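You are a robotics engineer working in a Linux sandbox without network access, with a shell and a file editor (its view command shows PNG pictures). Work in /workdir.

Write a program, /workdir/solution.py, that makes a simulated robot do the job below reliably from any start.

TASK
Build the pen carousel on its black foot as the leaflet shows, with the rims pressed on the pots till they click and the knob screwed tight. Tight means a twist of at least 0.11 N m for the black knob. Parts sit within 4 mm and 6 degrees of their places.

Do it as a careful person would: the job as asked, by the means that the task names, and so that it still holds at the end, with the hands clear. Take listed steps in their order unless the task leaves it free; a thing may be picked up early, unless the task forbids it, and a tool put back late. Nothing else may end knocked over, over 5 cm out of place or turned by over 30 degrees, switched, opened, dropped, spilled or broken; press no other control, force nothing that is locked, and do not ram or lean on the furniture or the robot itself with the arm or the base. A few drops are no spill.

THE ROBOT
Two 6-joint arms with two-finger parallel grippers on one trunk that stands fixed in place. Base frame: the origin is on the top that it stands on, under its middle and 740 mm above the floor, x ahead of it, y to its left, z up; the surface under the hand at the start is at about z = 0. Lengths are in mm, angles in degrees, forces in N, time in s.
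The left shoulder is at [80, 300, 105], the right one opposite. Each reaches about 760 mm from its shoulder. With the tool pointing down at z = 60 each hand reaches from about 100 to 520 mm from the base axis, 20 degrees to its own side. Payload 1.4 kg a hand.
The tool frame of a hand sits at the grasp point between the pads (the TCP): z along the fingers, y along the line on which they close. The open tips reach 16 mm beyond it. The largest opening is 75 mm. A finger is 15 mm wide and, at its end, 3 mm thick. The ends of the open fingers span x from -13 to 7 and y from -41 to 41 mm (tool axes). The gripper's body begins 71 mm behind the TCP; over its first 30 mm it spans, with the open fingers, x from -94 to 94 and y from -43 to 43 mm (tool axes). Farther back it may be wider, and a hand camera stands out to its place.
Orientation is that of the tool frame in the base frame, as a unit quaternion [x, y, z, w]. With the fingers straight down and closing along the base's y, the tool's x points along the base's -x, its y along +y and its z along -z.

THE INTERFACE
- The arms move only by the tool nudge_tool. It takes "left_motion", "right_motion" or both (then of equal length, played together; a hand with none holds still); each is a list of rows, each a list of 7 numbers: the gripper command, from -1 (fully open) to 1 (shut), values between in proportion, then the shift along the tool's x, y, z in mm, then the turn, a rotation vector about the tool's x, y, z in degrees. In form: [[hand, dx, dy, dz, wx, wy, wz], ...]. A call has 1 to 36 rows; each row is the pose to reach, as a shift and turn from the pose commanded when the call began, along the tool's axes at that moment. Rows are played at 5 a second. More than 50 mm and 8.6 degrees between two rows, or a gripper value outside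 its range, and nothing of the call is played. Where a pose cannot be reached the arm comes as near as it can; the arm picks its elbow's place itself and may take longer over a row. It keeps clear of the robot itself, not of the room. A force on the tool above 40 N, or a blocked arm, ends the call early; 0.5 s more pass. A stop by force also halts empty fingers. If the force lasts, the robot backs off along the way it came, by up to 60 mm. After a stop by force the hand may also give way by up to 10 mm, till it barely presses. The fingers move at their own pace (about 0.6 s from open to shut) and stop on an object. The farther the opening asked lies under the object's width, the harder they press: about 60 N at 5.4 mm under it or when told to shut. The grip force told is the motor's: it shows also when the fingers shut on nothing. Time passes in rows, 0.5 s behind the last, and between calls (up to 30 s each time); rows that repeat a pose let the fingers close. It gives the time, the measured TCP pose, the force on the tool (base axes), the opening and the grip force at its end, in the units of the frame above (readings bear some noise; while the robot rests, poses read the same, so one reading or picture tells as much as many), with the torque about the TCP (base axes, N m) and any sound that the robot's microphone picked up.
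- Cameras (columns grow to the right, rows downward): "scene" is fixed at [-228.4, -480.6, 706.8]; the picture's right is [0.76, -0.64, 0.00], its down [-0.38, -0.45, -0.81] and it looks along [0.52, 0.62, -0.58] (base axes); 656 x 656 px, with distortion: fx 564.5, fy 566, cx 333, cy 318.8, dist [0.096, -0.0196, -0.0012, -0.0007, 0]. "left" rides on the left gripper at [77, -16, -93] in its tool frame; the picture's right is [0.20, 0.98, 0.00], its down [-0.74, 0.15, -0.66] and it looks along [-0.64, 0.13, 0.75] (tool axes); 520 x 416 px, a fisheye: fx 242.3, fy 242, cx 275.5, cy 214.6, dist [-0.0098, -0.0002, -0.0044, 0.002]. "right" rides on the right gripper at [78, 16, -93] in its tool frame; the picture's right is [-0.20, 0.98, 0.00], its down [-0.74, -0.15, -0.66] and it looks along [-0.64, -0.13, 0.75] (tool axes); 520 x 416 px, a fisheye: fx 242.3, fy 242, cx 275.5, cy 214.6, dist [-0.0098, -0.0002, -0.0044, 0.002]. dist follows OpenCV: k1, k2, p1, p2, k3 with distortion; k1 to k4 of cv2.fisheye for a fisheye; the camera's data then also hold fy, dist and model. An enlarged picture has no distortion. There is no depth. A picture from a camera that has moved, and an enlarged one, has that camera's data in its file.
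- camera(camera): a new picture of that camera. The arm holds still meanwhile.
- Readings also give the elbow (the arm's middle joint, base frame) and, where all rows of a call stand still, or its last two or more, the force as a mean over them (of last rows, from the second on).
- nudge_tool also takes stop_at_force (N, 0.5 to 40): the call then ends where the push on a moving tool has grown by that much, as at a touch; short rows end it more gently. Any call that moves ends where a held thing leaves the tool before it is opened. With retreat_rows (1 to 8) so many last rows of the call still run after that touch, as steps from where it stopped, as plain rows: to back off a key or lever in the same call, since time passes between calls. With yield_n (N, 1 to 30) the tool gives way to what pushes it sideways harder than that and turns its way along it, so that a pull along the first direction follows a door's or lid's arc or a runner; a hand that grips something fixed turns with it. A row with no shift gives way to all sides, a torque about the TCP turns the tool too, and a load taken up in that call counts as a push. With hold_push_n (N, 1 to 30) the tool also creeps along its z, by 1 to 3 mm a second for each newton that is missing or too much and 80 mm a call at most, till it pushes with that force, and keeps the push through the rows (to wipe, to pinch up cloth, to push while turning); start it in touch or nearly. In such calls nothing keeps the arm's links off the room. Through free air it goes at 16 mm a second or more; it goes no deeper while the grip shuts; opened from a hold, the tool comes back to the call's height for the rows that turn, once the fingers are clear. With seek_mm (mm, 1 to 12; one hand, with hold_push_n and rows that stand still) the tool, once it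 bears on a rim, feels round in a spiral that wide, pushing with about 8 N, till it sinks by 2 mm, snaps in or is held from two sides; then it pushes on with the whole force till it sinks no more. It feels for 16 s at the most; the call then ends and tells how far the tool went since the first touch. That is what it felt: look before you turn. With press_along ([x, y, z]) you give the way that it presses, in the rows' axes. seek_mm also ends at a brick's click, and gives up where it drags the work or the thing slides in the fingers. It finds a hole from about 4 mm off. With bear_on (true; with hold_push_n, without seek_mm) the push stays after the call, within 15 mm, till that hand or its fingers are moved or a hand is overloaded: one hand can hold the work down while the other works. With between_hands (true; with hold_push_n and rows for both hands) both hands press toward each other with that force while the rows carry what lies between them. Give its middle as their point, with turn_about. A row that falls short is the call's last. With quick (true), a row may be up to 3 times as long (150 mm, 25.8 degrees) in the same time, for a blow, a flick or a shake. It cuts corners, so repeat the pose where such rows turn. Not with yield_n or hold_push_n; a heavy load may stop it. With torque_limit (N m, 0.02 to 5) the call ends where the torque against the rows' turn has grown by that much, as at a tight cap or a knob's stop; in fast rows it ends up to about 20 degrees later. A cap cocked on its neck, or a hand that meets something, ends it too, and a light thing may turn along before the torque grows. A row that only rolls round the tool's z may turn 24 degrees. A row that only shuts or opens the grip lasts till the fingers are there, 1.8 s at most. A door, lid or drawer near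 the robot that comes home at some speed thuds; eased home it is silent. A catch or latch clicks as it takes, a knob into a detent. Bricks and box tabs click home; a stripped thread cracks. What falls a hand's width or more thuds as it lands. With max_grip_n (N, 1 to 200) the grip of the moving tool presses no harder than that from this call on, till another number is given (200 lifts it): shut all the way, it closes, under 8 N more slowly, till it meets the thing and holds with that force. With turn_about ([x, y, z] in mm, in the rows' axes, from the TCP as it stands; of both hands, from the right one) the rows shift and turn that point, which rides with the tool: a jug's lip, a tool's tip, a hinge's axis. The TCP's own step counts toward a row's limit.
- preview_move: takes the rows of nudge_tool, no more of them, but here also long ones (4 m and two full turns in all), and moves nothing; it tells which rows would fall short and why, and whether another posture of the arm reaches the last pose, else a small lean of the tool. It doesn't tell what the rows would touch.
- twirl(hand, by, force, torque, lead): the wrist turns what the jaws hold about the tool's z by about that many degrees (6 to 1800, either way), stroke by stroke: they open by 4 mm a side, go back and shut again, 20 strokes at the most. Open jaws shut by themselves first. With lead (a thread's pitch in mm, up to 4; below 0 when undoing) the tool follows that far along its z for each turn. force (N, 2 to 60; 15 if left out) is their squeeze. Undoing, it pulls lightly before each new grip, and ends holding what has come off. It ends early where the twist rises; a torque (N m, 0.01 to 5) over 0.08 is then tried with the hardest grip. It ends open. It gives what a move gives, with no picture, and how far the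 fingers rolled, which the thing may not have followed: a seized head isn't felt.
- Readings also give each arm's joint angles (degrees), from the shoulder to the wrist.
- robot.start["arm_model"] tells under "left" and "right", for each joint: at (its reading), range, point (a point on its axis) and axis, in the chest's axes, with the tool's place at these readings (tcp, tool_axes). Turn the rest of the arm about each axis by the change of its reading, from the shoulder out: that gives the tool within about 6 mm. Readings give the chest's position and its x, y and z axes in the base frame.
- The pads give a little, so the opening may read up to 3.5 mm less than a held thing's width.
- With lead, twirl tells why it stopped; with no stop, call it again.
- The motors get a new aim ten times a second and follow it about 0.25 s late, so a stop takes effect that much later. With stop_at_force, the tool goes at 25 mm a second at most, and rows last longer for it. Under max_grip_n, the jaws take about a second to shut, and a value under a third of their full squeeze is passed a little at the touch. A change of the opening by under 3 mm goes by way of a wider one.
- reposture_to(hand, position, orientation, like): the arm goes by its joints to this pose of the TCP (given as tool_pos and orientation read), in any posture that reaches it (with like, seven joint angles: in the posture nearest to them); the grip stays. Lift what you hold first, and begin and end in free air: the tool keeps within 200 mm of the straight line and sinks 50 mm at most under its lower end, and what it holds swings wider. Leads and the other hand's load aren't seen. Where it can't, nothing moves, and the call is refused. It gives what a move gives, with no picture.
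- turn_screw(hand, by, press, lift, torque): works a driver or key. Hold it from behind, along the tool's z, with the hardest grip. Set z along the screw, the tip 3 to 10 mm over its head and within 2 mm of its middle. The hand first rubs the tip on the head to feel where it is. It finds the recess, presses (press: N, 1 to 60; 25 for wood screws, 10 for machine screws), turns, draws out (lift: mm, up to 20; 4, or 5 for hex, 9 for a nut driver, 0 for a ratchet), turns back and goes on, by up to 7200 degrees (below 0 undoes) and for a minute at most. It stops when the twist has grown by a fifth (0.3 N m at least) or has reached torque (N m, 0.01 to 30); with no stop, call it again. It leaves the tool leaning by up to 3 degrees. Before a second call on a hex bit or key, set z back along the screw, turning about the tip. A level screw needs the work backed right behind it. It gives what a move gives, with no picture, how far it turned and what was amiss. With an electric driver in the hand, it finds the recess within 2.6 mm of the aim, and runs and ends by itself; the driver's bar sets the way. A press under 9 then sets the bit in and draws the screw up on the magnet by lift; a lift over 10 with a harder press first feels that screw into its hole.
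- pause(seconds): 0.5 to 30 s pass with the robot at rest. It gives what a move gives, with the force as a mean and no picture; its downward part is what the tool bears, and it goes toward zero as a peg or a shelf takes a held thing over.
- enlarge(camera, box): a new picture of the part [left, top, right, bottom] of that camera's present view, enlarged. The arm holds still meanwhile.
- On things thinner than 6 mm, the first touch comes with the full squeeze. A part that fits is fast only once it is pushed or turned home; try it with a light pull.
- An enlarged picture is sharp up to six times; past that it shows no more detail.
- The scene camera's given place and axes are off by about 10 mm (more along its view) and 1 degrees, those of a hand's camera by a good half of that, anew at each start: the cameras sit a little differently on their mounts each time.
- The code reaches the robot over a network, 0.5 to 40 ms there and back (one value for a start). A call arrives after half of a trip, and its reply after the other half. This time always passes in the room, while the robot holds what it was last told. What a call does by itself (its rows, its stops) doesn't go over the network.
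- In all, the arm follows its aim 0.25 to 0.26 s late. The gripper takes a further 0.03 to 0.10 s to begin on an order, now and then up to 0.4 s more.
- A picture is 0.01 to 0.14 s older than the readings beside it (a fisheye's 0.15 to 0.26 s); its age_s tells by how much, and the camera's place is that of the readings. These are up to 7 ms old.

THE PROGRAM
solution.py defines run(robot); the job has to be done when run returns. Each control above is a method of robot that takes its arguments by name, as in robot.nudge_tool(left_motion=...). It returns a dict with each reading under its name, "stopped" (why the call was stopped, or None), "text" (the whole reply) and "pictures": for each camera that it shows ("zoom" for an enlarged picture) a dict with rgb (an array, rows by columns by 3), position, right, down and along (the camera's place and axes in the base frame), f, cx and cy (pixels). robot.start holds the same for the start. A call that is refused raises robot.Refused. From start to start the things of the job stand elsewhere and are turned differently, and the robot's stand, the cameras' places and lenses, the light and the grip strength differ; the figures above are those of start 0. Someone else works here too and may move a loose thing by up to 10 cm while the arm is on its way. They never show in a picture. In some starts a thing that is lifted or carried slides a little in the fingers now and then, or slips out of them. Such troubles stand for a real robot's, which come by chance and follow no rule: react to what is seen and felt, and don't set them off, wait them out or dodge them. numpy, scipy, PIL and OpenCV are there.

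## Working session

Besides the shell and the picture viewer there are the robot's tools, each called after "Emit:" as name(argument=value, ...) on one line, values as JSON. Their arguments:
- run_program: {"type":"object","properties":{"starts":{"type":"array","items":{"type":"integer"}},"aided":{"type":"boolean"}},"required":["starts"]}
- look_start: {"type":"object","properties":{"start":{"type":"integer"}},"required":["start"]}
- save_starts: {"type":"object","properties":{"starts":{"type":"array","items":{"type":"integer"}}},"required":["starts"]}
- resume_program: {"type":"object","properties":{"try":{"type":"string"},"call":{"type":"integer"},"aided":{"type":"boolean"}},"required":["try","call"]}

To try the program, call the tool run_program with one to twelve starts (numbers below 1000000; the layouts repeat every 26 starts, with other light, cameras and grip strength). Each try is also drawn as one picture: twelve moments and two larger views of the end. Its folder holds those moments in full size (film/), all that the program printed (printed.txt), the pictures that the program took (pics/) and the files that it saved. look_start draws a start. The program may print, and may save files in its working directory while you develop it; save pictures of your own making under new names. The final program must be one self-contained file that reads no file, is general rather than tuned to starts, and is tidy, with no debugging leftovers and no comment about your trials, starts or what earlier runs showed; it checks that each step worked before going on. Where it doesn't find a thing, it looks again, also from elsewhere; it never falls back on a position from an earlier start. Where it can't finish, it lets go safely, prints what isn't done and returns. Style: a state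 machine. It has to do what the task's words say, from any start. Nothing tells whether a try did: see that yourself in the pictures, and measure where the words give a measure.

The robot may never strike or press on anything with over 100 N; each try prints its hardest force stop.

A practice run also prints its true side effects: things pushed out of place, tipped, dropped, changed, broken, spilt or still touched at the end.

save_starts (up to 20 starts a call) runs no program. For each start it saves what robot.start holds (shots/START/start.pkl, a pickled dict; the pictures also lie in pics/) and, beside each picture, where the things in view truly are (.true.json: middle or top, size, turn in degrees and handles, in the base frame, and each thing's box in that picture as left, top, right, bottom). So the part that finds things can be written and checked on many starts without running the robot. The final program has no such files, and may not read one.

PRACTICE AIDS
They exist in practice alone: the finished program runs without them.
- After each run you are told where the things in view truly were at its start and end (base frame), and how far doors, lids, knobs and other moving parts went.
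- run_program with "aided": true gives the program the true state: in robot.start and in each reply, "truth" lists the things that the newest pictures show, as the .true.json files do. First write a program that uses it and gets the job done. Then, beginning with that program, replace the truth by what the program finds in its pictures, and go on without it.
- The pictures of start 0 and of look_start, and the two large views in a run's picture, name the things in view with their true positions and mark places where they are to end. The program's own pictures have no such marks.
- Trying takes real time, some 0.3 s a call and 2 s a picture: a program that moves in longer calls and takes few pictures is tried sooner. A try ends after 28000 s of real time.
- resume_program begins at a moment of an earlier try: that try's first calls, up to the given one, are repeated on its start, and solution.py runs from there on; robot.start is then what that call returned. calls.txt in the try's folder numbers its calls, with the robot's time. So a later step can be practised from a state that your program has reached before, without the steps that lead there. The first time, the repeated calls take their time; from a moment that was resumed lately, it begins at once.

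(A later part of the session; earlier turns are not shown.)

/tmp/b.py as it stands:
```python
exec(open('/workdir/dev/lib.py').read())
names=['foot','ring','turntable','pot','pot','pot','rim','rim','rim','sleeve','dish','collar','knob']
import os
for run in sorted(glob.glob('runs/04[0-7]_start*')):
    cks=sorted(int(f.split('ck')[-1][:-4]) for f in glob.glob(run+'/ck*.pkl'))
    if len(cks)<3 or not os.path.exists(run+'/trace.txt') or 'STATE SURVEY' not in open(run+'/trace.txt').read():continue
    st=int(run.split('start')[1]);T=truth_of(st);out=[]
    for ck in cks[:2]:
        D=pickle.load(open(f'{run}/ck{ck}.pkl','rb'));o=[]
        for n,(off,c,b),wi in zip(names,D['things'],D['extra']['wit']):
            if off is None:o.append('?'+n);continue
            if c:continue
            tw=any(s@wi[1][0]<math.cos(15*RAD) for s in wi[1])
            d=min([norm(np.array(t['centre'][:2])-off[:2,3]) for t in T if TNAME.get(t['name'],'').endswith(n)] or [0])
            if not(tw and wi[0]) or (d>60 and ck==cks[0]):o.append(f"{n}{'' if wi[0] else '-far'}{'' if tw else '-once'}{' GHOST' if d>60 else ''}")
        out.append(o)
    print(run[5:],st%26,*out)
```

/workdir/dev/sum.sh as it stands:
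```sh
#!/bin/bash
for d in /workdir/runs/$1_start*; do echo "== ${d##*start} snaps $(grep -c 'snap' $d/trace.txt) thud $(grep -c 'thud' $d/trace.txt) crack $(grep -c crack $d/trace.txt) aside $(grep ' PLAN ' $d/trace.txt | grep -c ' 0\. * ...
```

Emit:
run_program(starts=[134,136,137,138,139,140,141,142,143,144,145,146])

```text
start 134: the program ran to its end; ended at 649 s after 471 calls; force stops 0; side effects: none; picture: runs/048_start134/film.png
truly, at the start (base frame, mm): blue bearing ring middle [342.0, 377.0, 6.0], turned 126.0 degrees; wooden turntable middle [637.0, 470.0, 19.0], turned 136.0 degrees; long silver sleeve middle [601.0, 339.0, 31.0], turned -126.0 degrees; red clip dish middle [566.0, 172.0, 8.0], turned 0.0 degrees; brass collar middle [383.0, 350.0, 13.0], turned 140.0 degrees; small pen pot middle [388.0, 245.0, 43.0], turned -68.0 degrees; small pen pot middle [451.0, 194.0, 43.0], turned 57.0 degrees; small pen pot middle [498.0, 113.0, 43.0], turned 67.0 degrees; black knob middle [394.0, 120.0, 13.0], turned 103.0 degrees; black pot rim middle [235.0, 337.0, 6.0], turned -132.0 degrees; black pot rim middle [436.0, 422.0, 6.0], turned 82.0 degrees; black pot rim middle [455.0, -18.0, 6.0], turned 175.0 degrees; leaflet middle [343.0, -336.0, 133.0], turned -135.0 degrees; carousel foot middle [509.0, 297.0, 84.0], turned -135.0 degrees; white sole plate middle [322.0, -95.0, 9.0], turned -135.0 degrees; grey felt pad middle [296.0, 83.0, 7.0], turned -135.0 degrees
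truly, at the end (base frame, mm): wooden turntable middle [509.0, 297.0, 47.0], turned 141.0 degrees; long silver sleeve middle [509.0, 297.0, 97.0], turned -99.0 degrees; red clip dish middle [509.0, 297.0, 136.0], turned -30.0 degrees; brass collar middle [509.0, 297.0, 145.0], turned 124.0 degrees; small pen pot middle [489.0, 349.0, 77.0], turned -84.0 degrees; small pen pot middle [563.0, 289.0, 77.0], turned 74.0 degrees; small pen pot middle [474.0, 253.0, 77.0], turned 99.0 degrees; black knob middle [509.0, 297.0, 178.0], turned 133.0 degrees; black pot rim middle [474.0, 253.0, 117.0], turned -143.0 degrees; black pot rim middle [489.0, 349.0, 117.0], turned 84.0 degrees; black pot rim middle [563.0, 289.0, 117.0], turned -154.0 degrees; leaflet middle [343.0, -336.0, 133.0], turned -135.0 degrees; carousel foot middle [509.0, 297.0, 84.0], turned -135.0 degrees; white sole plate middle [322.0, -95.0, 9.0], turned -135.0 degrees; yellow foam core middle [265.0, -39.0, 7.0], turned -135.0 degrees; leaflet middle [766.0, 104.0, 133.0], turned -136.0 degrees
real 1475 cpu 138 calls 471 t 648.8

start 136: the program ran to its end; ended at 696 s after 463 calls; force stops 0; side effects: none; picture: runs/048_start136/film.png
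truly, at the start (base frame, mm): blue bearing ring middle [135.0, 179.0, 6.0], turned -88.0 degrees; wooden turntable middle [335.0, 302.0, 19.0], turned -90.0 degrees; long silver sleeve middle [164.0, 284.0, 31.0], turned -84.0 degrees; red clip dish middle [413.0, 153.0, 8.0], turned 85.0 degrees; brass collar middle [238.0, -14.0, 13.0], turned -81.0 degrees; small pen pot middle [175.0, 63.0, 43.0], turned 48.0 degrees; small pen pot middle [331.0, -11.0, 43.0], turned 11.0 degrees; small pen pot middle [463.0, 67.0, 43.0], turned 155.0 degrees; black knob middle [180.0, -42.0, 13.0], turned 83.0 degrees; black pot rim middle [206.0, -116.0, 6.0], turned 65.0 degrees; black pot rim middle [358.0, -95.0, 6.0], turned 106.0 degrees; black pot rim middle [508.0, -162.0, 6.0], turned -4.0 degrees; yellow foam core middle [365.0, -290.0, 7.0], turned -90.0 degrees; white sole plate middle [445.0, -290.0, 9.0], turned -90.0 degrees; grey felt pad middle [380.0, -182.0, 7.0], turned -90.0 degrees; eraser shell middle [285.0, -290.0, 10.0], turned -90.0 degrees
truly, at the end (base frame, mm): wooden turntable middle [300.0, 120.0, 47.0], turned -90.0 degrees; long silver sleeve middle [300.0, 120.0, 97.0], turned -97.0 degrees; red clip dish middle [300.0, 120.0, 136.0], turned -168.0 degrees; brass collar middle [300.0, 120.0, 145.0], turned -77.0 degrees; small pen pot middle [272.0, 72.0, 77.0], turned 33.0 degrees; small pen pot middle [272.0, 169.0, 77.0], turned 12.0 degrees; small pen pot middle [355.0, 119.0, 77.0], turned -129.0 degrees; black knob middle [300.0, 120.0, 178.0], turned 113.0 degrees; black pot rim middle [272.0, 72.0, 117.0], turned 80.0 degrees; black pot rim middle [272.0, 169.0, 117.0], turned 123.0 degrees; black pot rim middle [355.0,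 119.0, 117.0], turned 12.0 degrees; carousel foot middle [300.0, 120.0, 84.0], turned -90.0 degrees; round magnet middle [210.0, -220.0, 6.0], turned 90.0 degrees; round magnet middle [210.0, -275.0, 6.0], turned 90.0 degrees; eraser shell middle [285.0, -290.0, 10.0], turned -90.0 degrees; round magnet middle [210.0, -330.0, 6.0], turned 90.0 degrees
real 1436 cpu 157 calls 463 t 695.9

start 137: the program ran to its end; ended at 664 s after 445 calls; force stops 0; side effects: none; picture: runs/048_start137/film.png
truly, at the start (base frame, mm): wooden turntable middle [293.0, 303.0, 19.0], turned -85.0 degrees; long silver sleeve middle [399.0, 180.0, 31.0], turned 7.0 degrees; red clip dish middle [457.0, 57.0, 8.0], turned 160.0 degrees; brass collar middle [453.0, 262.0, 13.0], turned 136.0 degrees; small pen pot middle [238.0, -20.0, 43.0], turned -65.0 degrees; small pen pot middle [160.0, 95.0, 43.0], turned 4.0 degrees; small pen pot middle [428.0, -28.0, 43.0], turned 0.0 degrees; black knob middle [162.0, -23.0, 13.0], turned -81.0 degrees; black pot rim middle [142.0, -94.0, 6.0], turned -168.0 degrees; black pot rim middle [327.0, -108.0, 6.0], turned 89.0 degrees; black pot rim middle [344.0, -31.0, 6.0], turned -89.0 degrees; yellow foam core middle [365.0, -290.0, 7.0], turned -90.0 degrees; white sole plate middle [445.0, -290.0, 9.0], turned -90.0 degrees; grey felt pad middle [380.0, -182.0, 7.0], turned -90.0 degrees; eraser shell middle [285.0, -290.0, 10.0], turned -90.0 degrees; grey felt pad middle [300.0, -182.0, 7.0], turned -90.0 degrees
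truly, at the end (base frame, mm): wooden turntable middle [300.0, 120.0, 47.0], turned -83.0 degrees; long silver sleeve middle [300.0, 120.0, 97.0], turned 22.0 degrees; red clip dish middle [300.0, 120.0, 136.0], turned 159.0 degrees; brass collar middle [300.0, 120.0, 145.0], turned 106.0 degrees; small pen pot middle [277.0, 69.0, 77.0], turned -66.0 degrees; small pen pot middle [267.0, 165.0, 77.0], turned 47.0 degrees; small pen pot middle [354.0, 127.0, 77.0], turned -91.0 degrees; black knob middle [300.0, 120.0, 178.0], turned -37.0 degrees; black pot rim middle [354.0, 127.0, 117.0], turned -123.0 degrees; black pot rim middle [277.0, 69.0, 117.0], turned 117.0 degrees; black pot rim middle [267.0, 165.0, 117.0], turned -134.0 degrees; carousel foot middle [300.0, 120.0, 84.0], turned -90.0 degrees; round magnet middle [210.0, -275.0, 6.0], turned 90.0 degrees; round magnet middle [210.0, -220.0, 6.0], turned 90.0 degrees; eraser shell middle [285.0, -290.0, 10.0], turned -90.0 degrees; round magnet middle [210.0, -330.0, 6.0], turned 90.0 degrees
real 1551 cpu 174 calls 445 t 663.9

start 138: the program ran to its end; ended at 672 s after 449 calls; force stops 0; side effects: none; picture: runs/048_start138/film.png
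truly, at the start (base frame, mm): blue bearing ring middle [112.0, 221.0, 6.0], turned -2.0 degrees; wooden turntable middle [386.0, 328.0, 19.0], turned -170.0 degrees; long silver sleeve middle [122.0, 145.0, 31.0], turned 10.0 degrees; red clip dish middle [427.0, 148.0, 8.0], turned -95.0 degrees; brass collar middle [214.0, 245.0, 13.0], turned 33.0 degrees; small pen pot middle [154.0, -88.0, 43.0], turned 30.0 degrees; small pen pot middle [544.0, -144.0, 43.0], turned -137.0 degrees; small pen pot middle [467.0, -7.0, 43.0], turned -94.0 degrees; black knob middle [439.0, 79.0, 13.0], turned -33.0 degrees; black pot rim middle [130.0, 47.0, 6.0], turned -75.0 degrees; black pot rim middle [337.0, -13.0, 6.0], turned 63.0 degrees; black pot rim middle [377.0, -106.0, 6.0], turned 72.0 degrees; yellow foam core middle [365.0, -290.0, 7.0], turned -90.0 degrees; white sole plate middle [445.0, -290.0, 9.0], turned -90.0 degrees; grey felt pad middle [380.0, -182.0, 7.0], turned -90.0 degrees; eraser shell middle [285.0, -290.0, 10.0], turned -90.0 degrees
truly, at the end (base frame, mm): wooden turntable middle [300.0, 120.0, 47.0], turned -173.0 degrees; long silver sleeve middle [300.0, 120.0, 97.0], turned -4.0 degrees; red clip dish middle [300.0, 120.0, 136.0], turned -124.0 degrees; brass collar middle [300.0, 120.0, 145.0], turned -11.0 degrees; small pen pot middle [307.0, 64.0, 77.0], turned 30.0 degrees; small pen pot middle [343.0, 153.0, 77.0], turned -166.0 degrees; small pen pot middle [248.0, 141.0, 77.0], turned -64.0 degrees; black knob middle [300.0, 120.0, 178.0], turned 11.0 degrees; black pot rim middle [307.0, 64.0, 117.0], turned -45.0 degrees; black pot rim middle [248.0, 141.0, 117.0], turned 63.0 degrees; black pot rim middle [343.0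, 153.0, 117.0], turned 117.0 degrees; carousel foot middle [300.0, 120.0, 84.0], turned -90.0 degrees; round magnet middle [210.0, -220.0, 6.0], turned 90.0 degrees; round magnet middle [210.0, -275.0, 6.0], turned 90.0 degrees; eraser shell middle [285.0, -290.0, 10.0], turned -90.0 degrees; round magnet middle [210.0, -330.0, 6.0], turned 90.0 degrees
real 1409 cpu 142 calls 449 t 671.5

start 139: the program ran to its end; ended at 640 s after 439 calls; force stops 0; side effects: none; picture: runs/048_start139/film.png
truly, at the start (base frame, mm): blue bearing ring middle [361.0, 263.0, 6.0], turned 3.0 degrees; wooden turntable middle [221.0, 299.0, 19.0], turned -96.0 degrees; long silver sleeve middle [377.0, 212.0, 31.0], turned 11.0 degrees; red clip dish middle [75.0, 113.0, 8.0], turned -125.0 degrees; brass collar middle [455.0, -139.0, 13.0], turned -63.0 degrees; small pen pot middle [164.0, 61.0, 43.0], turned 1.0 degrees; small pen pot middle [420.0, 107.0, 43.0], turned 101.0 degrees; small pen pot middle [295.0, 7.0, 43.0], turned -139.0 degrees; black knob middle [348.0, -91.0, 13.0], turned -37.0 degrees; black pot rim middle [246.0, -93.0, 6.0], turned 93.0 degrees; black pot rim middle [134.0, -31.0, 6.0], turned -59.0 degrees; black pot rim middle [411.0, 16.0, 6.0], turned 78.0 degrees; yellow foam core middle [365.0, -290.0, 7.0], turned -90.0 degrees; white sole plate middle [445.0, -290.0, 9.0], turned -90.0 degrees; grey felt pad middle [380.0, -182.0, 7.0], turned -90.0 degrees; eraser shell middle [285.0, -290.0, 10.0], turned -90.0 degrees
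truly, at the end (base frame, mm): wooden turntable middle [300.0, 120.0, 47.0], turned -97.0 degrees; long silver sleeve middle [300.0, 120.0, 97.0], turned -5.0 degrees; red clip dish middle [300.0, 120.0, 136.0], turned -170.0 degrees; brass collar middle [300.0, 120.0, 145.0], turned -40.0 degrees; small pen pot middle [355.0, 114.0, 77.0], turned 45.0 degrees; small pen pot middle [277.0, 172.0, 77.0], turned 84.0 degrees; small pen pot middle [265.0, 76.0, 77.0], turned -157.0 degrees; black knob middle [300.0, 120.0, 178.0], turned -21.0 degrees; black pot rim middle [265.0, 76.0, 117.0], turned 106.0 degrees; black pot rim middle [355.0, 114.0, 117.0], turned -14.0 degrees; black pot rim middle [277.0, 172.0, 117.0], turned 32.0 degrees; carousel foot middle [300.0, 120.0, 84.0], turned -90.0 degrees; round magnet middle [210.0, -220.0, 6.0], turned 90.0 degrees; round magnet middle [210.0, -275.0, 6.0], turned 90.0 degrees; eraser shell middle [285.0, -290.0, 10.0], turned -90.0 degrees; round magnet middle [210.0, -330.0, 6.0], turned 90.0 degrees
real 1398 cpu 152 calls 439 t 639.6

start 140: the program ran to its end; ended at 737 s after 503 calls; force stops 0; side effects: none; picture: runs/048_start140/film.png
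truly, at the start (base frame, mm): blue bearing ring middle [324.0, 382.0, 6.0], turned -121.0 degrees; wooden turntable middle [631.0, 446.0, 19.0], turned -138.0 degrees; long silver sleeve middle [683.0, 326.0, 31.0], turned 9.0 degrees; red clip dish middle [559.0, 185.0, 8.0], turned -138.0 degrees; brass collar middle [737.0, 363.0, 13.0], turned 130.0 degrees; small pen pot middle [394.0, 428.0, 43.0], turned 67.0 degrees; small pen pot middle [334.0, 261.0, 43.0], turned 46.0 degrees; small pen pot middle [400.0, 198.0, 43.0], turned 132.0 degrees; black knob middle [499.0, 80.0, 13.0], turned 127.0 degrees; black pot rim middle [216.0, 334.0, 6.0], turned 123.0 degrees; black pot rim middle [416.0, 60.0, 6.0], turned 47.0 degrees; black pot rim middle [481.0, 155.0, 6.0], turned -143.0 degrees; carousel foot middle [509.0, 297.0, 84.0], turned -135.0 degrees; leaflet middle [343.0, -336.0, 133.0], turned -135.0 degrees; grey felt pad middle [296.0, 83.0, 7.0], turned -135.0 degrees; grey felt pad middle [352.0, 27.0, 7.0], turned -135.0 degrees
truly, at the end (base frame, mm): wooden turntable middle [509.0, 297.0, 47.0], turned -143.0 degrees; long silver sleeve middle [509.0, 297.0, 97.0], turned 38.0 degrees; red clip dish middle [509.0, 297.0, 136.0], turned -93.0 degrees; brass collar middle [509.0, 297.0, 145.0], turned 129.0 degrees; small pen pot middle [454.0, 290.0, 77.0], turned 52.0 degrees; small pen pot middle [543.0, 253.0, 77.0], turned 106.0 degrees; small pen pot middle [530.0, 348.0, 77.0], turned 84.0 degrees; black knob middle [509.0, 297.0, 178.0], turned 156.0 degrees; black pot rim middle [543.0, 253.0, 117.0], turned 68.0 degrees; black pot rim middle [454.0, 290.0, 117.0], turned 77.0 degrees; black pot rim middle [530.0, 348.0, 117.0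], turned -112.0 degrees; leaflet middle [343.0, -336.0, 133.0], turned -135.0 degrees; carousel foot middle [509.0, 297.0, 84.0], turned -135.0 degrees; white sole plate middle [322.0, -95.0, 9.0], turned -135.0 degrees; yellow foam core middle [265.0, -39.0, 7.0], turned -135.0 degrees; leaflet middle [756.0, 128.0, 133.0], turned -133.0 degrees
real 1519 cpu 150 calls 503 t 737.0

start 141: the program ran to its end; ended at 668 s after 447 calls; force stops 0; side effects: none; picture: runs/048_start141/film.png
truly, at the start (base frame, mm): blue bearing ring middle [177.0, 418.0, 6.0], turned -155.0 degrees; wooden turntable middle [331.0, 401.0, 19.0], turned -95.0 degrees; long silver sleeve middle [485.0, 374.0, 31.0], turned -126.0 degrees; red clip dish middle [419.0, 256.0, 8.0], turned -73.0 degrees; brass collar middle [158.0, 287.0, 13.0], turned -45.0 degrees; small pen pot middle [449.0, 142.0, 43.0], turned -168.0 degrees; small pen pot middle [345.0, 93.0, 43.0], turned -84.0 degrees; small pen pot middle [218.0, 97.0, 43.0], turned 62.0 degrees; black knob middle [256.0, -25.0, 13.0], turned 99.0 degrees; black pot rim middle [117.0, 77.0, 6.0], turned -24.0 degrees; black pot rim middle [345.0, 0.0, 6.0], turned 70.0 degrees; black pot rim middle [438.0, 1.0, 6.0], turned -76.0 degrees; carousel foot middle [300.0, 220.0, 84.0], turned -90.0 degrees; yellow foam core middle [365.0, -190.0, 7.0], turned -90.0 degrees; white sole plate middle [445.0, -190.0, 9.0], turned -90.0 degrees; eraser shell middle [285.0, -190.0, 10.0], turned -90.0 degrees
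truly, at the end (base frame, mm): wooden turntable middle [300.0, 220.0, 47.0], turned -102.0 degrees; long silver sleeve middle [300.0, 220.0, 97.0], turned 173.0 degrees; red clip dish middle [300.0, 220.0, 136.0], turned -58.0 degrees; brass collar middle [300.0, 220.0, 145.0], turned -81.0 degrees; small pen pot middle [354.0, 208.0, 77.0], turned 177.0 degrees; small pen pot middle [282.0, 272.0, 77.0], turned -82.0 degrees; small pen pot middle [262.0, 178.0, 77.0], turned 47.0 degrees; black knob middle [300.0, 220.0, 178.0], turned 144.0 degrees; black pot rim middle [262.0, 178.0, 117.0], turned -39.0 degrees; black pot rim middle [282.0, 272.0, 117.0], turned 72.0 degrees; black pot rim middle [354.0, 208.0, 117.0], turned -75.0 degrees; carousel foot middle [300.0, 220.0, 84.0], turned -90.0 degrees; round magnet middle [210.0, -230.0, 6.0], turned 90.0 degrees; round magnet middle [210.0, -175.0, 6.0], turned 90.0 degrees; eraser shell middle [285.0, -190.0, 10.0], turned -90.0 degrees; round magnet middle [210.0, -120.0, 6.0], turned 90.0 degrees
real 1452 cpu 160 calls 447 t 668.4

start 142: the program ran to its end; ended at 632 s after 456 calls; force stops 0; side effects: none; picture: runs/048_start142/film.png
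truly, at the start (base frame, mm): blue bearing ring middle [448.0, 383.0, 6.0], turned -81.0 degrees; wooden turntable middle [663.0, 427.0, 19.0], turned -173.0 degrees; long silver sleeve middle [415.0, 455.0, 31.0], turned 101.0 degrees; red clip dish middle [614.0, 207.0, 8.0], turned 23.0 degrees; brass collar middle [534.0, 90.0, 13.0], turned 140.0 degrees; small pen pot middle [373.0, 514.0, 43.0], turned -131.0 degrees; small pen pot middle [373.0, 145.0, 43.0], turned -65.0 degrees; small pen pot middle [532.0, 169.0, 43.0], turned 33.0 degrees; black knob middle [245.0, 150.0, 13.0], turned -150.0 degrees; black pot rim middle [337.0, 362.0, 6.0], turned 42.0 degrees; black pot rim middle [264.0, 281.0, 6.0], turned 148.0 degrees; black pot rim middle [434.0, 51.0, 6.0], turned -30.0 degrees; carousel foot middle [509.0, 297.0, 84.0], turned -135.0 degrees; leaflet middle [343.0, -336.0, 133.0], turned -135.0 degrees; grey felt pad middle [296.0, 83.0, 7.0], turned -135.0 degrees; round magnet middle [205.0, 120.0, 6.0], turned 45.0 degrees
truly, at the end (base frame, mm): wooden turntable middle [509.0, 297.0, 47.0], turned -173.0 degrees; long silver sleeve middle [509.0, 297.0, 97.0], turned 69.0 degrees; red clip dish middle [509.0, 297.0, 136.0], turned 38.0 degrees; brass collar middle [509.0, 297.0, 145.0], turned 173.0 degrees; small pen pot middle [553.0, 330.0, 77.0], turned -103.0 degrees; small pen pot middle [516.0, 241.0, 77.0], turned 25.0 degrees; small pen pot middle [458.0, 318.0, 77.0], turned 46.0 degrees; black knob middle [509.0, 297.0, 178.0], turned -90.0 degrees; black pot rim middle [458.0, 318.0, 117.0], turned 40.0 degrees; black pot rim middle [516.0, 241.0, 117.0], turned 86.0 degrees; black pot rim middle [553.0, 330.0, 117.0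], turned 15.0 degrees; leaflet middle [343.0, -336.0, 133.0], turned -135.0 degrees; carousel foot middle [509.0, 297.0, 84.0], turned -135.0 degrees; white sole plate middle [322.0, -95.0, 9.0], turned -135.0 degrees; yellow foam core middle [265.0, -39.0, 7.0], turned -135.0 degrees; leaflet middle [715.0, 80.0, 133.0], turned -136.0 degrees
real 1386 cpu 128 calls 456 t 632.1

start 143: the program ran to its end; ended at 680 s after 460 calls; force stops 0; side effects: none; picture: runs/048_start143/film.png
truly, at the start (base frame, mm): blue bearing ring middle [83.0, 150.0, 6.0], turned 167.0 degrees; wooden turntable middle [299.0, 291.0, 19.0], turned -94.0 degrees; long silver sleeve middle [144.0, 206.0, 31.0], turned -84.0 degrees; red clip dish middle [445.0, 205.0, 8.0], turned 13.0 degrees; brass collar middle [190.0, 133.0, 13.0], turned -122.0 degrees; small pen pot middle [159.0, 51.0, 43.0], turned -102.0 degrees; small pen pot middle [374.0, 6.0, 43.0], turned 83.0 degrees; small pen pot middle [454.0, 43.0, 43.0], turned 76.0 degrees; black knob middle [461.0, -193.0, 13.0], turned -150.0 degrees; black pot rim middle [197.0, -156.0, 6.0], turned -110.0 degrees; black pot rim middle [421.0, -92.0, 6.0], turned -113.0 degrees; black pot rim middle [315.0, -83.0, 6.0], turned 103.0 degrees; yellow foam core middle [365.0, -290.0, 7.0], turned -90.0 degrees; white sole plate middle [445.0, -290.0, 9.0], turned -90.0 degrees; grey felt pad middle [380.0, -182.0, 7.0], turned -90.0 degrees; eraser shell middle [285.0, -290.0, 10.0], turned -90.0 degrees
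truly, at the end (base frame, mm): wooden turntable middle [300.0, 120.0, 47.0], turned -92.0 degrees; long silver sleeve middle [300.0, 120.0, 97.0], turned -98.0 degrees; red clip dish middle [300.0, 120.0, 136.0], turned 28.0 degrees; brass collar middle [300.0, 120.0, 145.0], turned -61.0 degrees; small pen pot middle [270.0, 73.0, 77.0], turned -117.0 degrees; small pen pot middle [274.0, 169.0, 77.0], turned 83.0 degrees; small pen pot middle [355.0, 117.0, 77.0], turned 78.0 degrees; black knob middle [300.0, 120.0, 178.0], turned -106.0 degrees; black pot rim middle [355.0, 117.0, 117.0], turned -170.0 degrees; black pot rim middle [270.0, 73.0, 117.0], turned -83.0 degrees; black pot rim middle [274.0, 169.0, 117.0], turned 119.0 degrees; carousel foot middle [300.0, 120.0, 84.0], turned -90.0 degrees; leaflet middle [621.0, 156.0, 133.0], turned -89.0 degrees; grey felt pad middle [300.0, -182.0, 7.0], turned -90.0 degrees; grey felt pad middle [380.0, -182.0, 7.0], turned -90.0 degrees; round magnet middle [210.0, -220.0, 6.0], turned 90.0 degrees
real 1490 cpu 164 calls 460 t 679.9

start 144: the program ran to its end; ended at 690 s after 446 calls; force stops 0; side effects: none; picture: runs/048_start144/film.png
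truly, at the start (base frame, mm): blue bearing ring middle [429.0, 72.0, 6.0], turned 1.0 degrees; wooden turntable middle [325.0, 314.0, 19.0], turned -89.0 degrees; long silver sleeve middle [186.0, 147.0, 31.0], turned -50.0 degrees; red clip dish middle [476.0, 148.0, 8.0], turned 3.0 degrees; brass collar middle [397.0, 153.0, 13.0], turned 86.0 degrees; small pen pot middle [112.0, 124.0, 43.0], turned -100.0 degrees; small pen pot middle [284.0, -29.0, 43.0], turned -98.0 degrees; small pen pot middle [438.0, -9.0, 43.0], turned 76.0 degrees; black knob middle [182.0, -4.0, 13.0], turned -44.0 degrees; black pot rim middle [184.0, -95.0, 6.0], turned 104.0 degrees; black pot rim middle [320.0, -108.0, 6.0], turned 95.0 degrees; black pot rim middle [453.0, -131.0, 6.0], turned 80.0 degrees; yellow foam core middle [365.0, -290.0, 7.0], turned -90.0 degrees; white sole plate middle [445.0, -290.0, 9.0], turned -90.0 degrees; grey felt pad middle [380.0, -182.0, 7.0], turned -90.0 degrees; eraser shell middle [285.0, -290.0, 10.0], turned -90.0 degrees
truly, at the end (base frame, mm): wooden turntable middle [300.0, 120.0, 47.0], turned -90.0 degrees; long silver sleeve middle [299.0, 120.0, 97.0], turned -63.0 degrees; red clip dish middle [299.0, 120.0, 136.0], turned 17.0 degrees; brass collar middle [299.0, 120.0, 145.0], turned 43.0 degrees; small pen pot middle [270.0, 72.0, 77.0], turned -113.0 degrees; small pen pot middle [272.0, 168.0, 77.0], turned -70.0 degrees; small pen pot middle [355.0, 120.0, 77.0], turned 121.0 degrees; black knob middle [300.0, 120.0, 178.0], turned -14.0 degrees; black pot rim middle [270.0, 72.0, 117.0], turned 88.0 degrees; black pot rim middle [272.0, 168.0, 117.0], turned 110.0 degrees; black pot rim middle [355.0, 120.0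, 117.0], turned 110.0 degrees; carousel foot middle [300.0, 120.0, 84.0], turned -90.0 degrees; round magnet middle [210.0, -275.0, 6.0], turned 90.0 degrees; round magnet middle [210.0, -220.0, 6.0], turned 90.0 degrees; round magnet middle [210.0, -330.0, 6.0], turned 90.0 degrees; eraser shell middle [285.0, -290.0, 10.0], turned -90.0 degrees
real 1529 cpu 166 calls 446 t 689.6

start 145: the program ran to its end; ended at 713 s after 478 calls; force stops 0; side effects: none; picture: runs/048_start145/film.png
truly, at the start (base frame, mm): blue bearing ring middle [411.0, 173.0, 6.0], turned 76.0 degrees; wooden turntable middle [285.0, 409.0, 19.0], turned -90.0 degrees; long silver sleeve middle [420.0, 87.0, 31.0], turned 166.0 degrees; red clip dish middle [398.0, 267.0, 8.0], turned 52.0 degrees; small pen pot middle [125.0, 176.0, 43.0], turned -124.0 degrees; small pen pot middle [243.0, 118.0, 43.0], turned 178.0 degrees; small pen pot middle [122.0, -20.0, 43.0], turned 172.0 degrees; black knob middle [152.0, 330.0, 13.0], turned -118.0 degrees; black pot rim middle [40.0, 107.0, 6.0], turned 89.0 degrees; black pot rim middle [140.0, 66.0, 6.0], turned 61.0 degrees; black pot rim middle [443.0, -33.0, 6.0], turned -176.0 degrees; white sole plate middle [395.0, -190.0, 9.0], turned -90.0 degrees; yellow foam core middle [315.0, -190.0, 7.0], turned -90.0 degrees; leaflet middle [569.0, 240.0, 133.0], turned -90.0 degrees; leaflet middle [581.0, -345.0, 133.0], turned -90.0 degrees; carousel foot middle [250.0, 220.0, 84.0], turned -90.0 degrees
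truly, at the end (base frame, mm): wooden turntable middle [250.0, 220.0, 47.0], turned -93.0 degrees; long silver sleeve middle [250.0, 220.0, 97.0], turned 151.0 degrees; red clip dish middle [250.0, 220.0, 136.0], turned 112.0 degrees; brass collar middle [250.0, 220.0, 145.0], turned 35.0 degrees; small pen pot middle [225.0, 269.0, 77.0], turned -139.0 degrees; small pen pot middle [219.0, 174.0, 77.0], turned -151.0 degrees; small pen pot middle [305.0, 217.0, 77.0], turned -126.0 degrees; black knob middle [250.0, 220.0, 178.0], turned 62.0 degrees; black pot rim middle [219.0, 174.0, 117.0], turned 133.0 degrees; black pot rim middle [225.0, 269.0, 117.0], turned 91.0 degrees; black pot rim middle [305.0, 217.0, 117.0], turned -177.0 degrees; carousel foot middle [250.0, 220.0, 84.0], turned -90.0 degrees; eraser shell middle [235.0, -190.0, 10.0], turned -90.0 degrees; round magnet middle [160.0, -230.0, 6.0], turned 90.0 degrees; round magnet middle [160.0, -175.0, 6.0], turned 90.0 degrees; yellow foam core middle [315.0, -190.0, 7.0], turned -90.0 degrees
real 1535 cpu 175 calls 478 t 713.2

start 146: the program ran to its end; ended at 638 s after 432 calls; force stops 0; side effects: none; picture: runs/048_start146/film.png
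truly, at the start (base frame, mm): blue bearing ring middle [171.0, 225.0, 6.0], turned -120.0 degrees; wooden turntable middle [330.0, 304.0, 19.0], turned 178.0 degrees; long silver sleeve middle [449.0, 217.0, 31.0], turned -14.0 degrees; red clip dish middle [468.0, 63.0, 8.0], turned -175.0 degrees; brass collar middle [439.0, 166.0, 13.0], turned 93.0 degrees; small pen pot middle [237.0, 15.0, 43.0], turned 100.0 degrees; small pen pot middle [316.0, 11.0, 43.0], turned 87.0 degrees; small pen pot middle [146.0, 20.0, 43.0], turned -80.0 degrees; black knob middle [163.0, -95.0, 13.0], turned -13.0 degrees; black pot rim middle [251.0, -92.0, 6.0], turned 177.0 degrees; black pot rim middle [138.0, 143.0, 6.0], turned -160.0 degrees; black pot rim middle [435.0, -83.0, 6.0], turned -14.0 degrees; yellow foam core middle [365.0, -290.0, 7.0], turned -90.0 degrees; white sole plate middle [445.0, -290.0, 9.0], turned -90.0 degrees; grey felt pad middle [380.0, -182.0, 7.0], turned -90.0 degrees; eraser shell middle [285.0, -290.0, 10.0], turned -90.0 degrees
truly, at the end (base frame, mm): wooden turntable middle [300.0, 120.0, 47.0], turned -172.0 degrees; long silver sleeve middle [300.0, 120.0, 97.0], turned -43.0 degrees; red clip dish middle [300.0, 120.0, 136.0], turned 138.0 degrees; brass collar middle [300.0, 120.0, 145.0], turned 137.0 degrees; small pen pot middle [249.0, 141.0, 77.0], turned 116.0 degrees; small pen pot middle [307.0, 65.0, 77.0], turned 117.0 degrees; small pen pot middle [344.0, 154.0, 77.0], turned -5.0 degrees; black knob middle [300.0, 120.0, 178.0], turned 30.0 degrees; black pot rim middle [307.0, 65.0, 117.0], turned -152.0 degrees; black pot rim middle [249.0, 141.0, 117.0], turned -99.0 degrees; black pot rim middle [344.0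, 154.0, 117.0], turned 31.0 degrees; carousel foot middle [300.0, 120.0, 84.0], turned -90.0 degrees; round magnet middle [210.0, -220.0, 6.0], turned 90.0 degrees; round magnet middle [210.0, -275.0, 6.0], turned 90.0 degrees; round magnet middle [210.0, -330.0, 6.0], turned 90.0 degrees; eraser shell middle [285.0, -290.0, 10.0], turned -90.0 degrees
real 1458 cpu 142 calls 432 t 638.2
```

```bash
cd /workdir; bash dev/sum.sh 048 | cut -c1-220; sed -i 's/04\[0-7\]/048/; s/off\[:2,3\])/off[:2,3])*0/' /tmp/b.py; python3 /tmp/b.py; grep -H "dropped" runs/048*/trace.txt | cut -c1-120
```

```text
== 134 snaps 3 thud 0 crack 0 aside 2  tw 
Setback: the blue ring is no longer where it was
== 136 snaps 3 thud 0 crack 0 aside 2  tw 
Setback: the pot is no longer where it was
== 137 snaps 3 thud 0 crack 0 aside 0  tw 
== 138 snaps 3 thud 0 crack 0 aside 2  tw 
== 139 snaps 3 thud 0 crack 0 aside 1  tw 
== 140 snaps 3 thud 0 crack 0 aside 4  tw 
Setback: the rim is no longer where it was
== 141 snaps 3 thud 0 crack 0 aside 2  tw 
== 142 snaps 3 thud 0 crack 0 aside 1  tw 
Setback: the turntable is no longer where it was
== 143 snaps 3 thud 0 crack 0 aside 0  tw 
Setback: the blue ring meets something on its way down
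== 144 snaps 3 thud 0 crack 0 aside 2  tw 
Setback: the collar is no longer where it was
== 145 snaps 3 thud 0 crack 0 aside 3  tw 
== 146 snaps 3 thud 0 crack 0 aside 1  tw 
048_start134 4 ['turntable-once', 'sleeve-once'] []
048_start136 6 [] ['?pot']
048_start137 7 ['sleeve-once'] []
048_start138 8 [] []
048_start139 9 ['dish-once'] ['dish-once']
048_start140 10 ['?sleeve'] []
048_start141 11 ['sleeve-once'] ['sleeve-once']
048_start142 12 [] []
048_start143 13 ['sleeve-once'] []
048_start144 14 [] ['?collar']
048_start145 15 ['?collar'] []
048_start146 16 [] []
runs/048_start137/trace.txt:  #53 t=85 dropped sleeve [406.22 179.98  31.01]
runs/048_start140/trace.txt:  #33 t=41 dropped sleeve [719.04 -90.49  31.  ]
runs/048_start143/trace.txt:  #52 t=81 dropped sleeve [598.26 395.47  31.  ]
```

```bash
cd /workdir; n=$(grep -n "meets something" runs/048_start143/trace.txt | cut -d: -f1); sed -n "$((n-110)),$((n+90))p" runs/048_start143/trace.txt | grep -v "^      \[" | cut -c1-170; sed -n "$((n-50)),$((n))p" runs/048_start143/trace.txt | grep -E "foot|ring" | cut -c1-130;  grep -n "sleeve" runs/048_start137/trace.txt | head -30 | cut -c1-130
```

```text
  #52 t=81 dropped sleeve [598.26 395.47  31.  ]
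  #54 t=81 travel right [ 19.65 175.   245.     0.    35.    -0.  ] [7]
  #55 t=85 travel left [-25. 160. 140.   0.   0.  -0.] [18]
  #57 t=88 found sleeve [145.13 211.13  29.19] 1 79
#62 t=88 STATE PLAN
  #62 t=88 forecast collar 1.1 False
  #62 t=88 PLAN blue ring [ 84.06 154.81] -> [302.14 126.69  15.91] right 35 285 240 68 None 0.0 2.3
  #62 t=88 travel left [ -0.6 175.  245.    0.   35.   -0. ] [18]
#63 t=96 STATE APPROACH
  #63 t=96 travel right [ 86.98 455.42 125.    18.02  35.    -0.  ] [7, 52]
  #67 t=103 travel right [ 86.96 455.23  43.93  18.04  35.    -0.  ] [8]
     settle 0 [-0.4   0.57  2.07] 0.3
  #69 t=106 settled [-0.4   0.57  2.07]
#69 t=106 STATE GRIP
     settle 0 [-0.9   0.22  0.07] 0.3
  #71 t=108 settled [-0.9   0.22  0.07]
  #71 t=108 pad [ 0.9  -0.22 11.92]
#73 t=113 STATE CARRY
  #74 t=113 travel right [ 60.41 490.9  193.77  -0.41  34.05  -0.05] [25, 14]
#76 t=120 STATE LINE_UP
     settle 0 [-0.27  1.34 -4.94] 0.5
     settle 1 [-1.74  1.06  6.27] 1.0
     settle 2 [-0.64 -0.69  5.65] 0.7
     settle 3 [-0.76 -0.31  3.13] 0.4
  #83 t=128 settled [-0.51 -0.29  1.72]
     settle 0 [ 0.84 -1.55  1.66] 0.2
     settle 1 [ 0.91 -0.37  2.34] 0.4
     settle 2 [ 0.67 -0.1   2.32] 0.5
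  #88 t=132 settled [ 0.67 -0.1   2.32]
#88 t=132 STATE INSERT
  #89 t=135 down 0 134.0 [-0.08 -0.62 -7.44] [0.4 1.6 2.4]
  #90 t=137 down 1 134.0 [-0.97 -0.64 -7.1 ] [0.2 0.9 2.4]
  #92 t=144 down 2 134.0 [-1.22 -1.58 -7.39] [-1.1  0.1  2.1]
  #94 t=151 down 3 134.0 [-1.02 -1.64 -7.37] [-0.8 -0.1  1.3]
Setback: the blue ring meets something on its way down
#94 t=151 STATE RECOVER
#95 t=153 STATE CARRY
  #96 t=153 travel right [ 60.37 490.54 193.76  -0.37  35.22  -0.5 ] [1]
#97 t=155 STATE LINE_UP
     settle 0 [ 0.44  1.29 -6.44] 1.1
     settle 1 [-0.06 -0.33 -1.38] 0.3
  #102 t=158 settled [-0.06 -0.33 -1.38]
#106 t=158 STATE INSERT
  #107 t=162 down 0 134.0 [-0.6  -0.31 -1.41] [1.1 1.  0.4]
  #109 t=162 off [0.48 0.57 1.65] 0.19600660208171006
  #110 t=166 down 0 69 [ 0.13 -0.4  -0.43] [ 0.2 -0.4 -0.6]
#110 t=166 STATE RELEASE
#112 t=171 STATE CHECK
#113 t=171 STATE PLAN
  #113 t=171 forecast collar 1.0 False
  #113 t=171 PLAN turntable [299.07 297.83] -> [302.71 126.32  27.82] left 25 165 165 44 None 0.0 1.5
  #113 t=171 travel right [ 19.78 175.   245.     0.    35.    -0.  ] [40]
#114 t=180 STATE APPROACH
  #114 t=180 travel left [ -0.51 239.04 125.   -14.49  25.    -0.  ] [17]
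  #117 t=182 travel left [ -0.47 238.78  60.1  -14.53  25.    -0.  ] [7]
      [71] right+ blue ring seen 1.00 sup 0.88 col 1.60 sur 0.2 tw [-0.   0.3  0.1  0.1 -0.  -0. ] 
      [74] right+ blue ring seen 0.79 sup 0.97 col 1.60 sur 0.1 tw [-0.  -0.5  0.1  0.8  0.2  0. ] 
      [77] right+ blue ring seen 0.80 sup 0.92 col 1.60 sur 0.0 tw [ 0.1 -0.1  0.  -0.  -0.   0. ] 
      [78] right foot seen 0.66 sup 0.97 col 1.59 sur 1.2 tw [ 0.1 -0.7  0.1  0.1  0.1  0. ] 
      [79] left+ blue ring seen 0.48 sup 0.92 col 1.60 sur 3.1 tw [-0.5 -0.  -1.3  0.   0.1 -0.2] 
      [79] left+ foot seen 1.00 sup 0.80 col 1.60 sur 0.8 tw [-0.2 -0.5  0.1 -0.1 -0.   0. ] 
      [84] right+ blue ring seen 0.79 sup 0.92 col 1.60 sur 0.1 tw [ 0.  -0.2  0.1  0.  -0.   0. ] 
      [85] right foot seen 0.67 sup 0.88 col 1.59 sur 1.2 tw [-0.3 -0.3 -0.1  0.1  0.1 -0. ] 
      [86] left+ blue ring seen 0.47 sup 0.87 col 1.60 sur 0.5 tw [-0.   0.3 -0.3 -0.1 -0.  -0. ] 
      [86] left+ foot seen 0.98 sup 0.76 col 1.60 sur 0.5 tw [ 0.3 -0.2 -0.1 -0.  -0.   0. ] 
Setback: the blue ring meets something on its way down
8:  #7 t=8 found sleeve [391.67 192.99  33.32] 1 54
9:      [7] scene sleeve seen 0.83 sup 0.60 col 1.00 sur 0.1 tw [-0.4 -0.3  0.5  0.   0.1 -0. ] 
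15:      [28] left sleeve seen 1.00 sup 0.29 col 1.00 sur 6.4 tw [ 5.6  3.7 -2.6 -0.1  0.1 -0. ] MISS
32:      [31] left sleeve seen 1.00 sup 0.22 col 1.00 sur 4.8 tw [-2.6 -3.5  0.1  0.2 -0.  -0. ] MISS
43:      [32] scene sleeve seen 0.38 sup 0.31 col 1.00 sur 0.3 tw [-0.   0.6 -0.1 -0.  -0.  -0. ] MISS
51:      [34] left sleeve seen 1.00 sup 0.30 col 1.00 sur 6.2 tw [ 3.8  3.2 -0.1 -0.   0.1  0. ] MISS
54:      [35] scene sleeve seen 0.38 sup 0.44 col 0.99 sur 0.1 tw [ 0.4  0.3  0.1 -0.   0.  -0. ] MISS
64:      [38] right sleeve seen 1.00 sup 0.20 col 1.00 sur 4.5 tw [ 1.7 -1.7  0.2 -0.   0.  -0.1] MISS
72:      [39] scene sleeve seen 0.69 sup 0.48 col 1.00 sur 0.9 tw [-1.5 -1.5  0.2 -0.  -0.  -0. ] MISS
86:      [42] right sleeve seen 0.52 sup 0.45 col 0.96 sur 1.2 tw [-1.1 -1.4 -0.3  0.   0.   0. ] MISS
98:      [52] left+ sleeve seen 1.00 sup 0.38 col 1.00 sur 19.9 tw [5.9 3.1 0.5 0.2 0.1 0. ] MISS
99:      [52] left+ sleeve seen 1.00 sup 0.46 col 0.99 sur 6.9 tw [12.7  0.9 -0.1  0.2  0.1  0. ] MISS
100:      [53] scene+ sleeve seen 0.57 sup 0.44 col 1.00 sur 0.2 tw [-0.3 -2.1  0.4 -0.1  0.   0. ] MISS
101:      [53] scene+ sleeve seen 0.57 sup 0.92 col 0.99 sur 15.2 tw [25.6 -4.6  0.1  0.2 -0.3 -0. ] 
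102:  #53 t=85 dropped sleeve [406.22 179.98  31.01]
118:  #58 t=92 found sleeve [404.15 180.66  32.05] 0 49
119:      [58] scene sleeve seen 1.00 sup 0.62 col 0.99 sur 0.1 tw [ 0.7  0.6  0.1 -0.   0.   0. ] 
122:      [61] scene+ sleeve seen 1.00 sup 0.82 col 1.00 sur 6.3 tw [-1.4 -3.4  0.4  0.1 -0.2 -0. ] 
123:      [62] right+ sleeve seen 1.00 sup 0.82 col 1.00 sur 2.8 tw [ 0.1  0.2  1.5  0.3 -0.  -0. ] 
135:      [66] right sleeve seen 1.00 sup 0.63 col 1.60 sur 0.9 tw [-0.2  0.3 -0.1 -0.1 -0.1  0. ] 
157:      [73] scene+ sleeve seen 1.00 sup 0.91 col 1.60 sur 0.3 tw [-0.   0.2  0.   0.1 -0.  -0. ] 
186:      [86] left sleeve seen 1.00 sup 0.43 col 1.60 sur 0.3 tw [ 0.1  0.2  0.1 -0.   0.   0. ] MISS
192:      [87] scene+ sleeve seen 1.00 sup 0.73 col 1.60 sur 1.6 tw [ 0.1  0.3  0.1  0.2  0.  -0. ] 
201:      [88] right+ sleeve seen 1.00 sup 0.37 col 1.60 sur 0.4 tw [-0.2 -0.  -0.2 -0.  -0.   0. ] MISS
213:      [91] left sleeve seen 1.00 sup 0.51 col 1.60 sur 0.1 tw [ 0.   0.1 -0.  -0.  -0.   0. ] 
219:      [92] scene+ sleeve seen 1.00 sup 0.74 col 1.60 sur 0.6 tw [ 0.   0.1  0.1  0.1  0.  -0. ] 
228:      [93] right+ sleeve seen 1.00 sup 0.33 col 1.60 sur 0.0 tw [-0.1  0.   0.  -0.   0.   0. ] MISS
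239:      [96] left sleeve seen 1.00 sup 0.55 col 1.60 sur 0.1 tw [ 0.1  0.   0.1 -0.   0.  -0. ] 
252:      [100] left sleeve seen 1.00 sup 0.56 col 1.60 sur 0.3 tw [-0.2 -0.1 -0.2 -0.   0.   0. ] 
265:      [103] left sleeve seen 1.00 sup 0.65 col 1.60 sur 0.6 tw [ 0.  -0.   0.3 -0.   0.1  0. ] 
```

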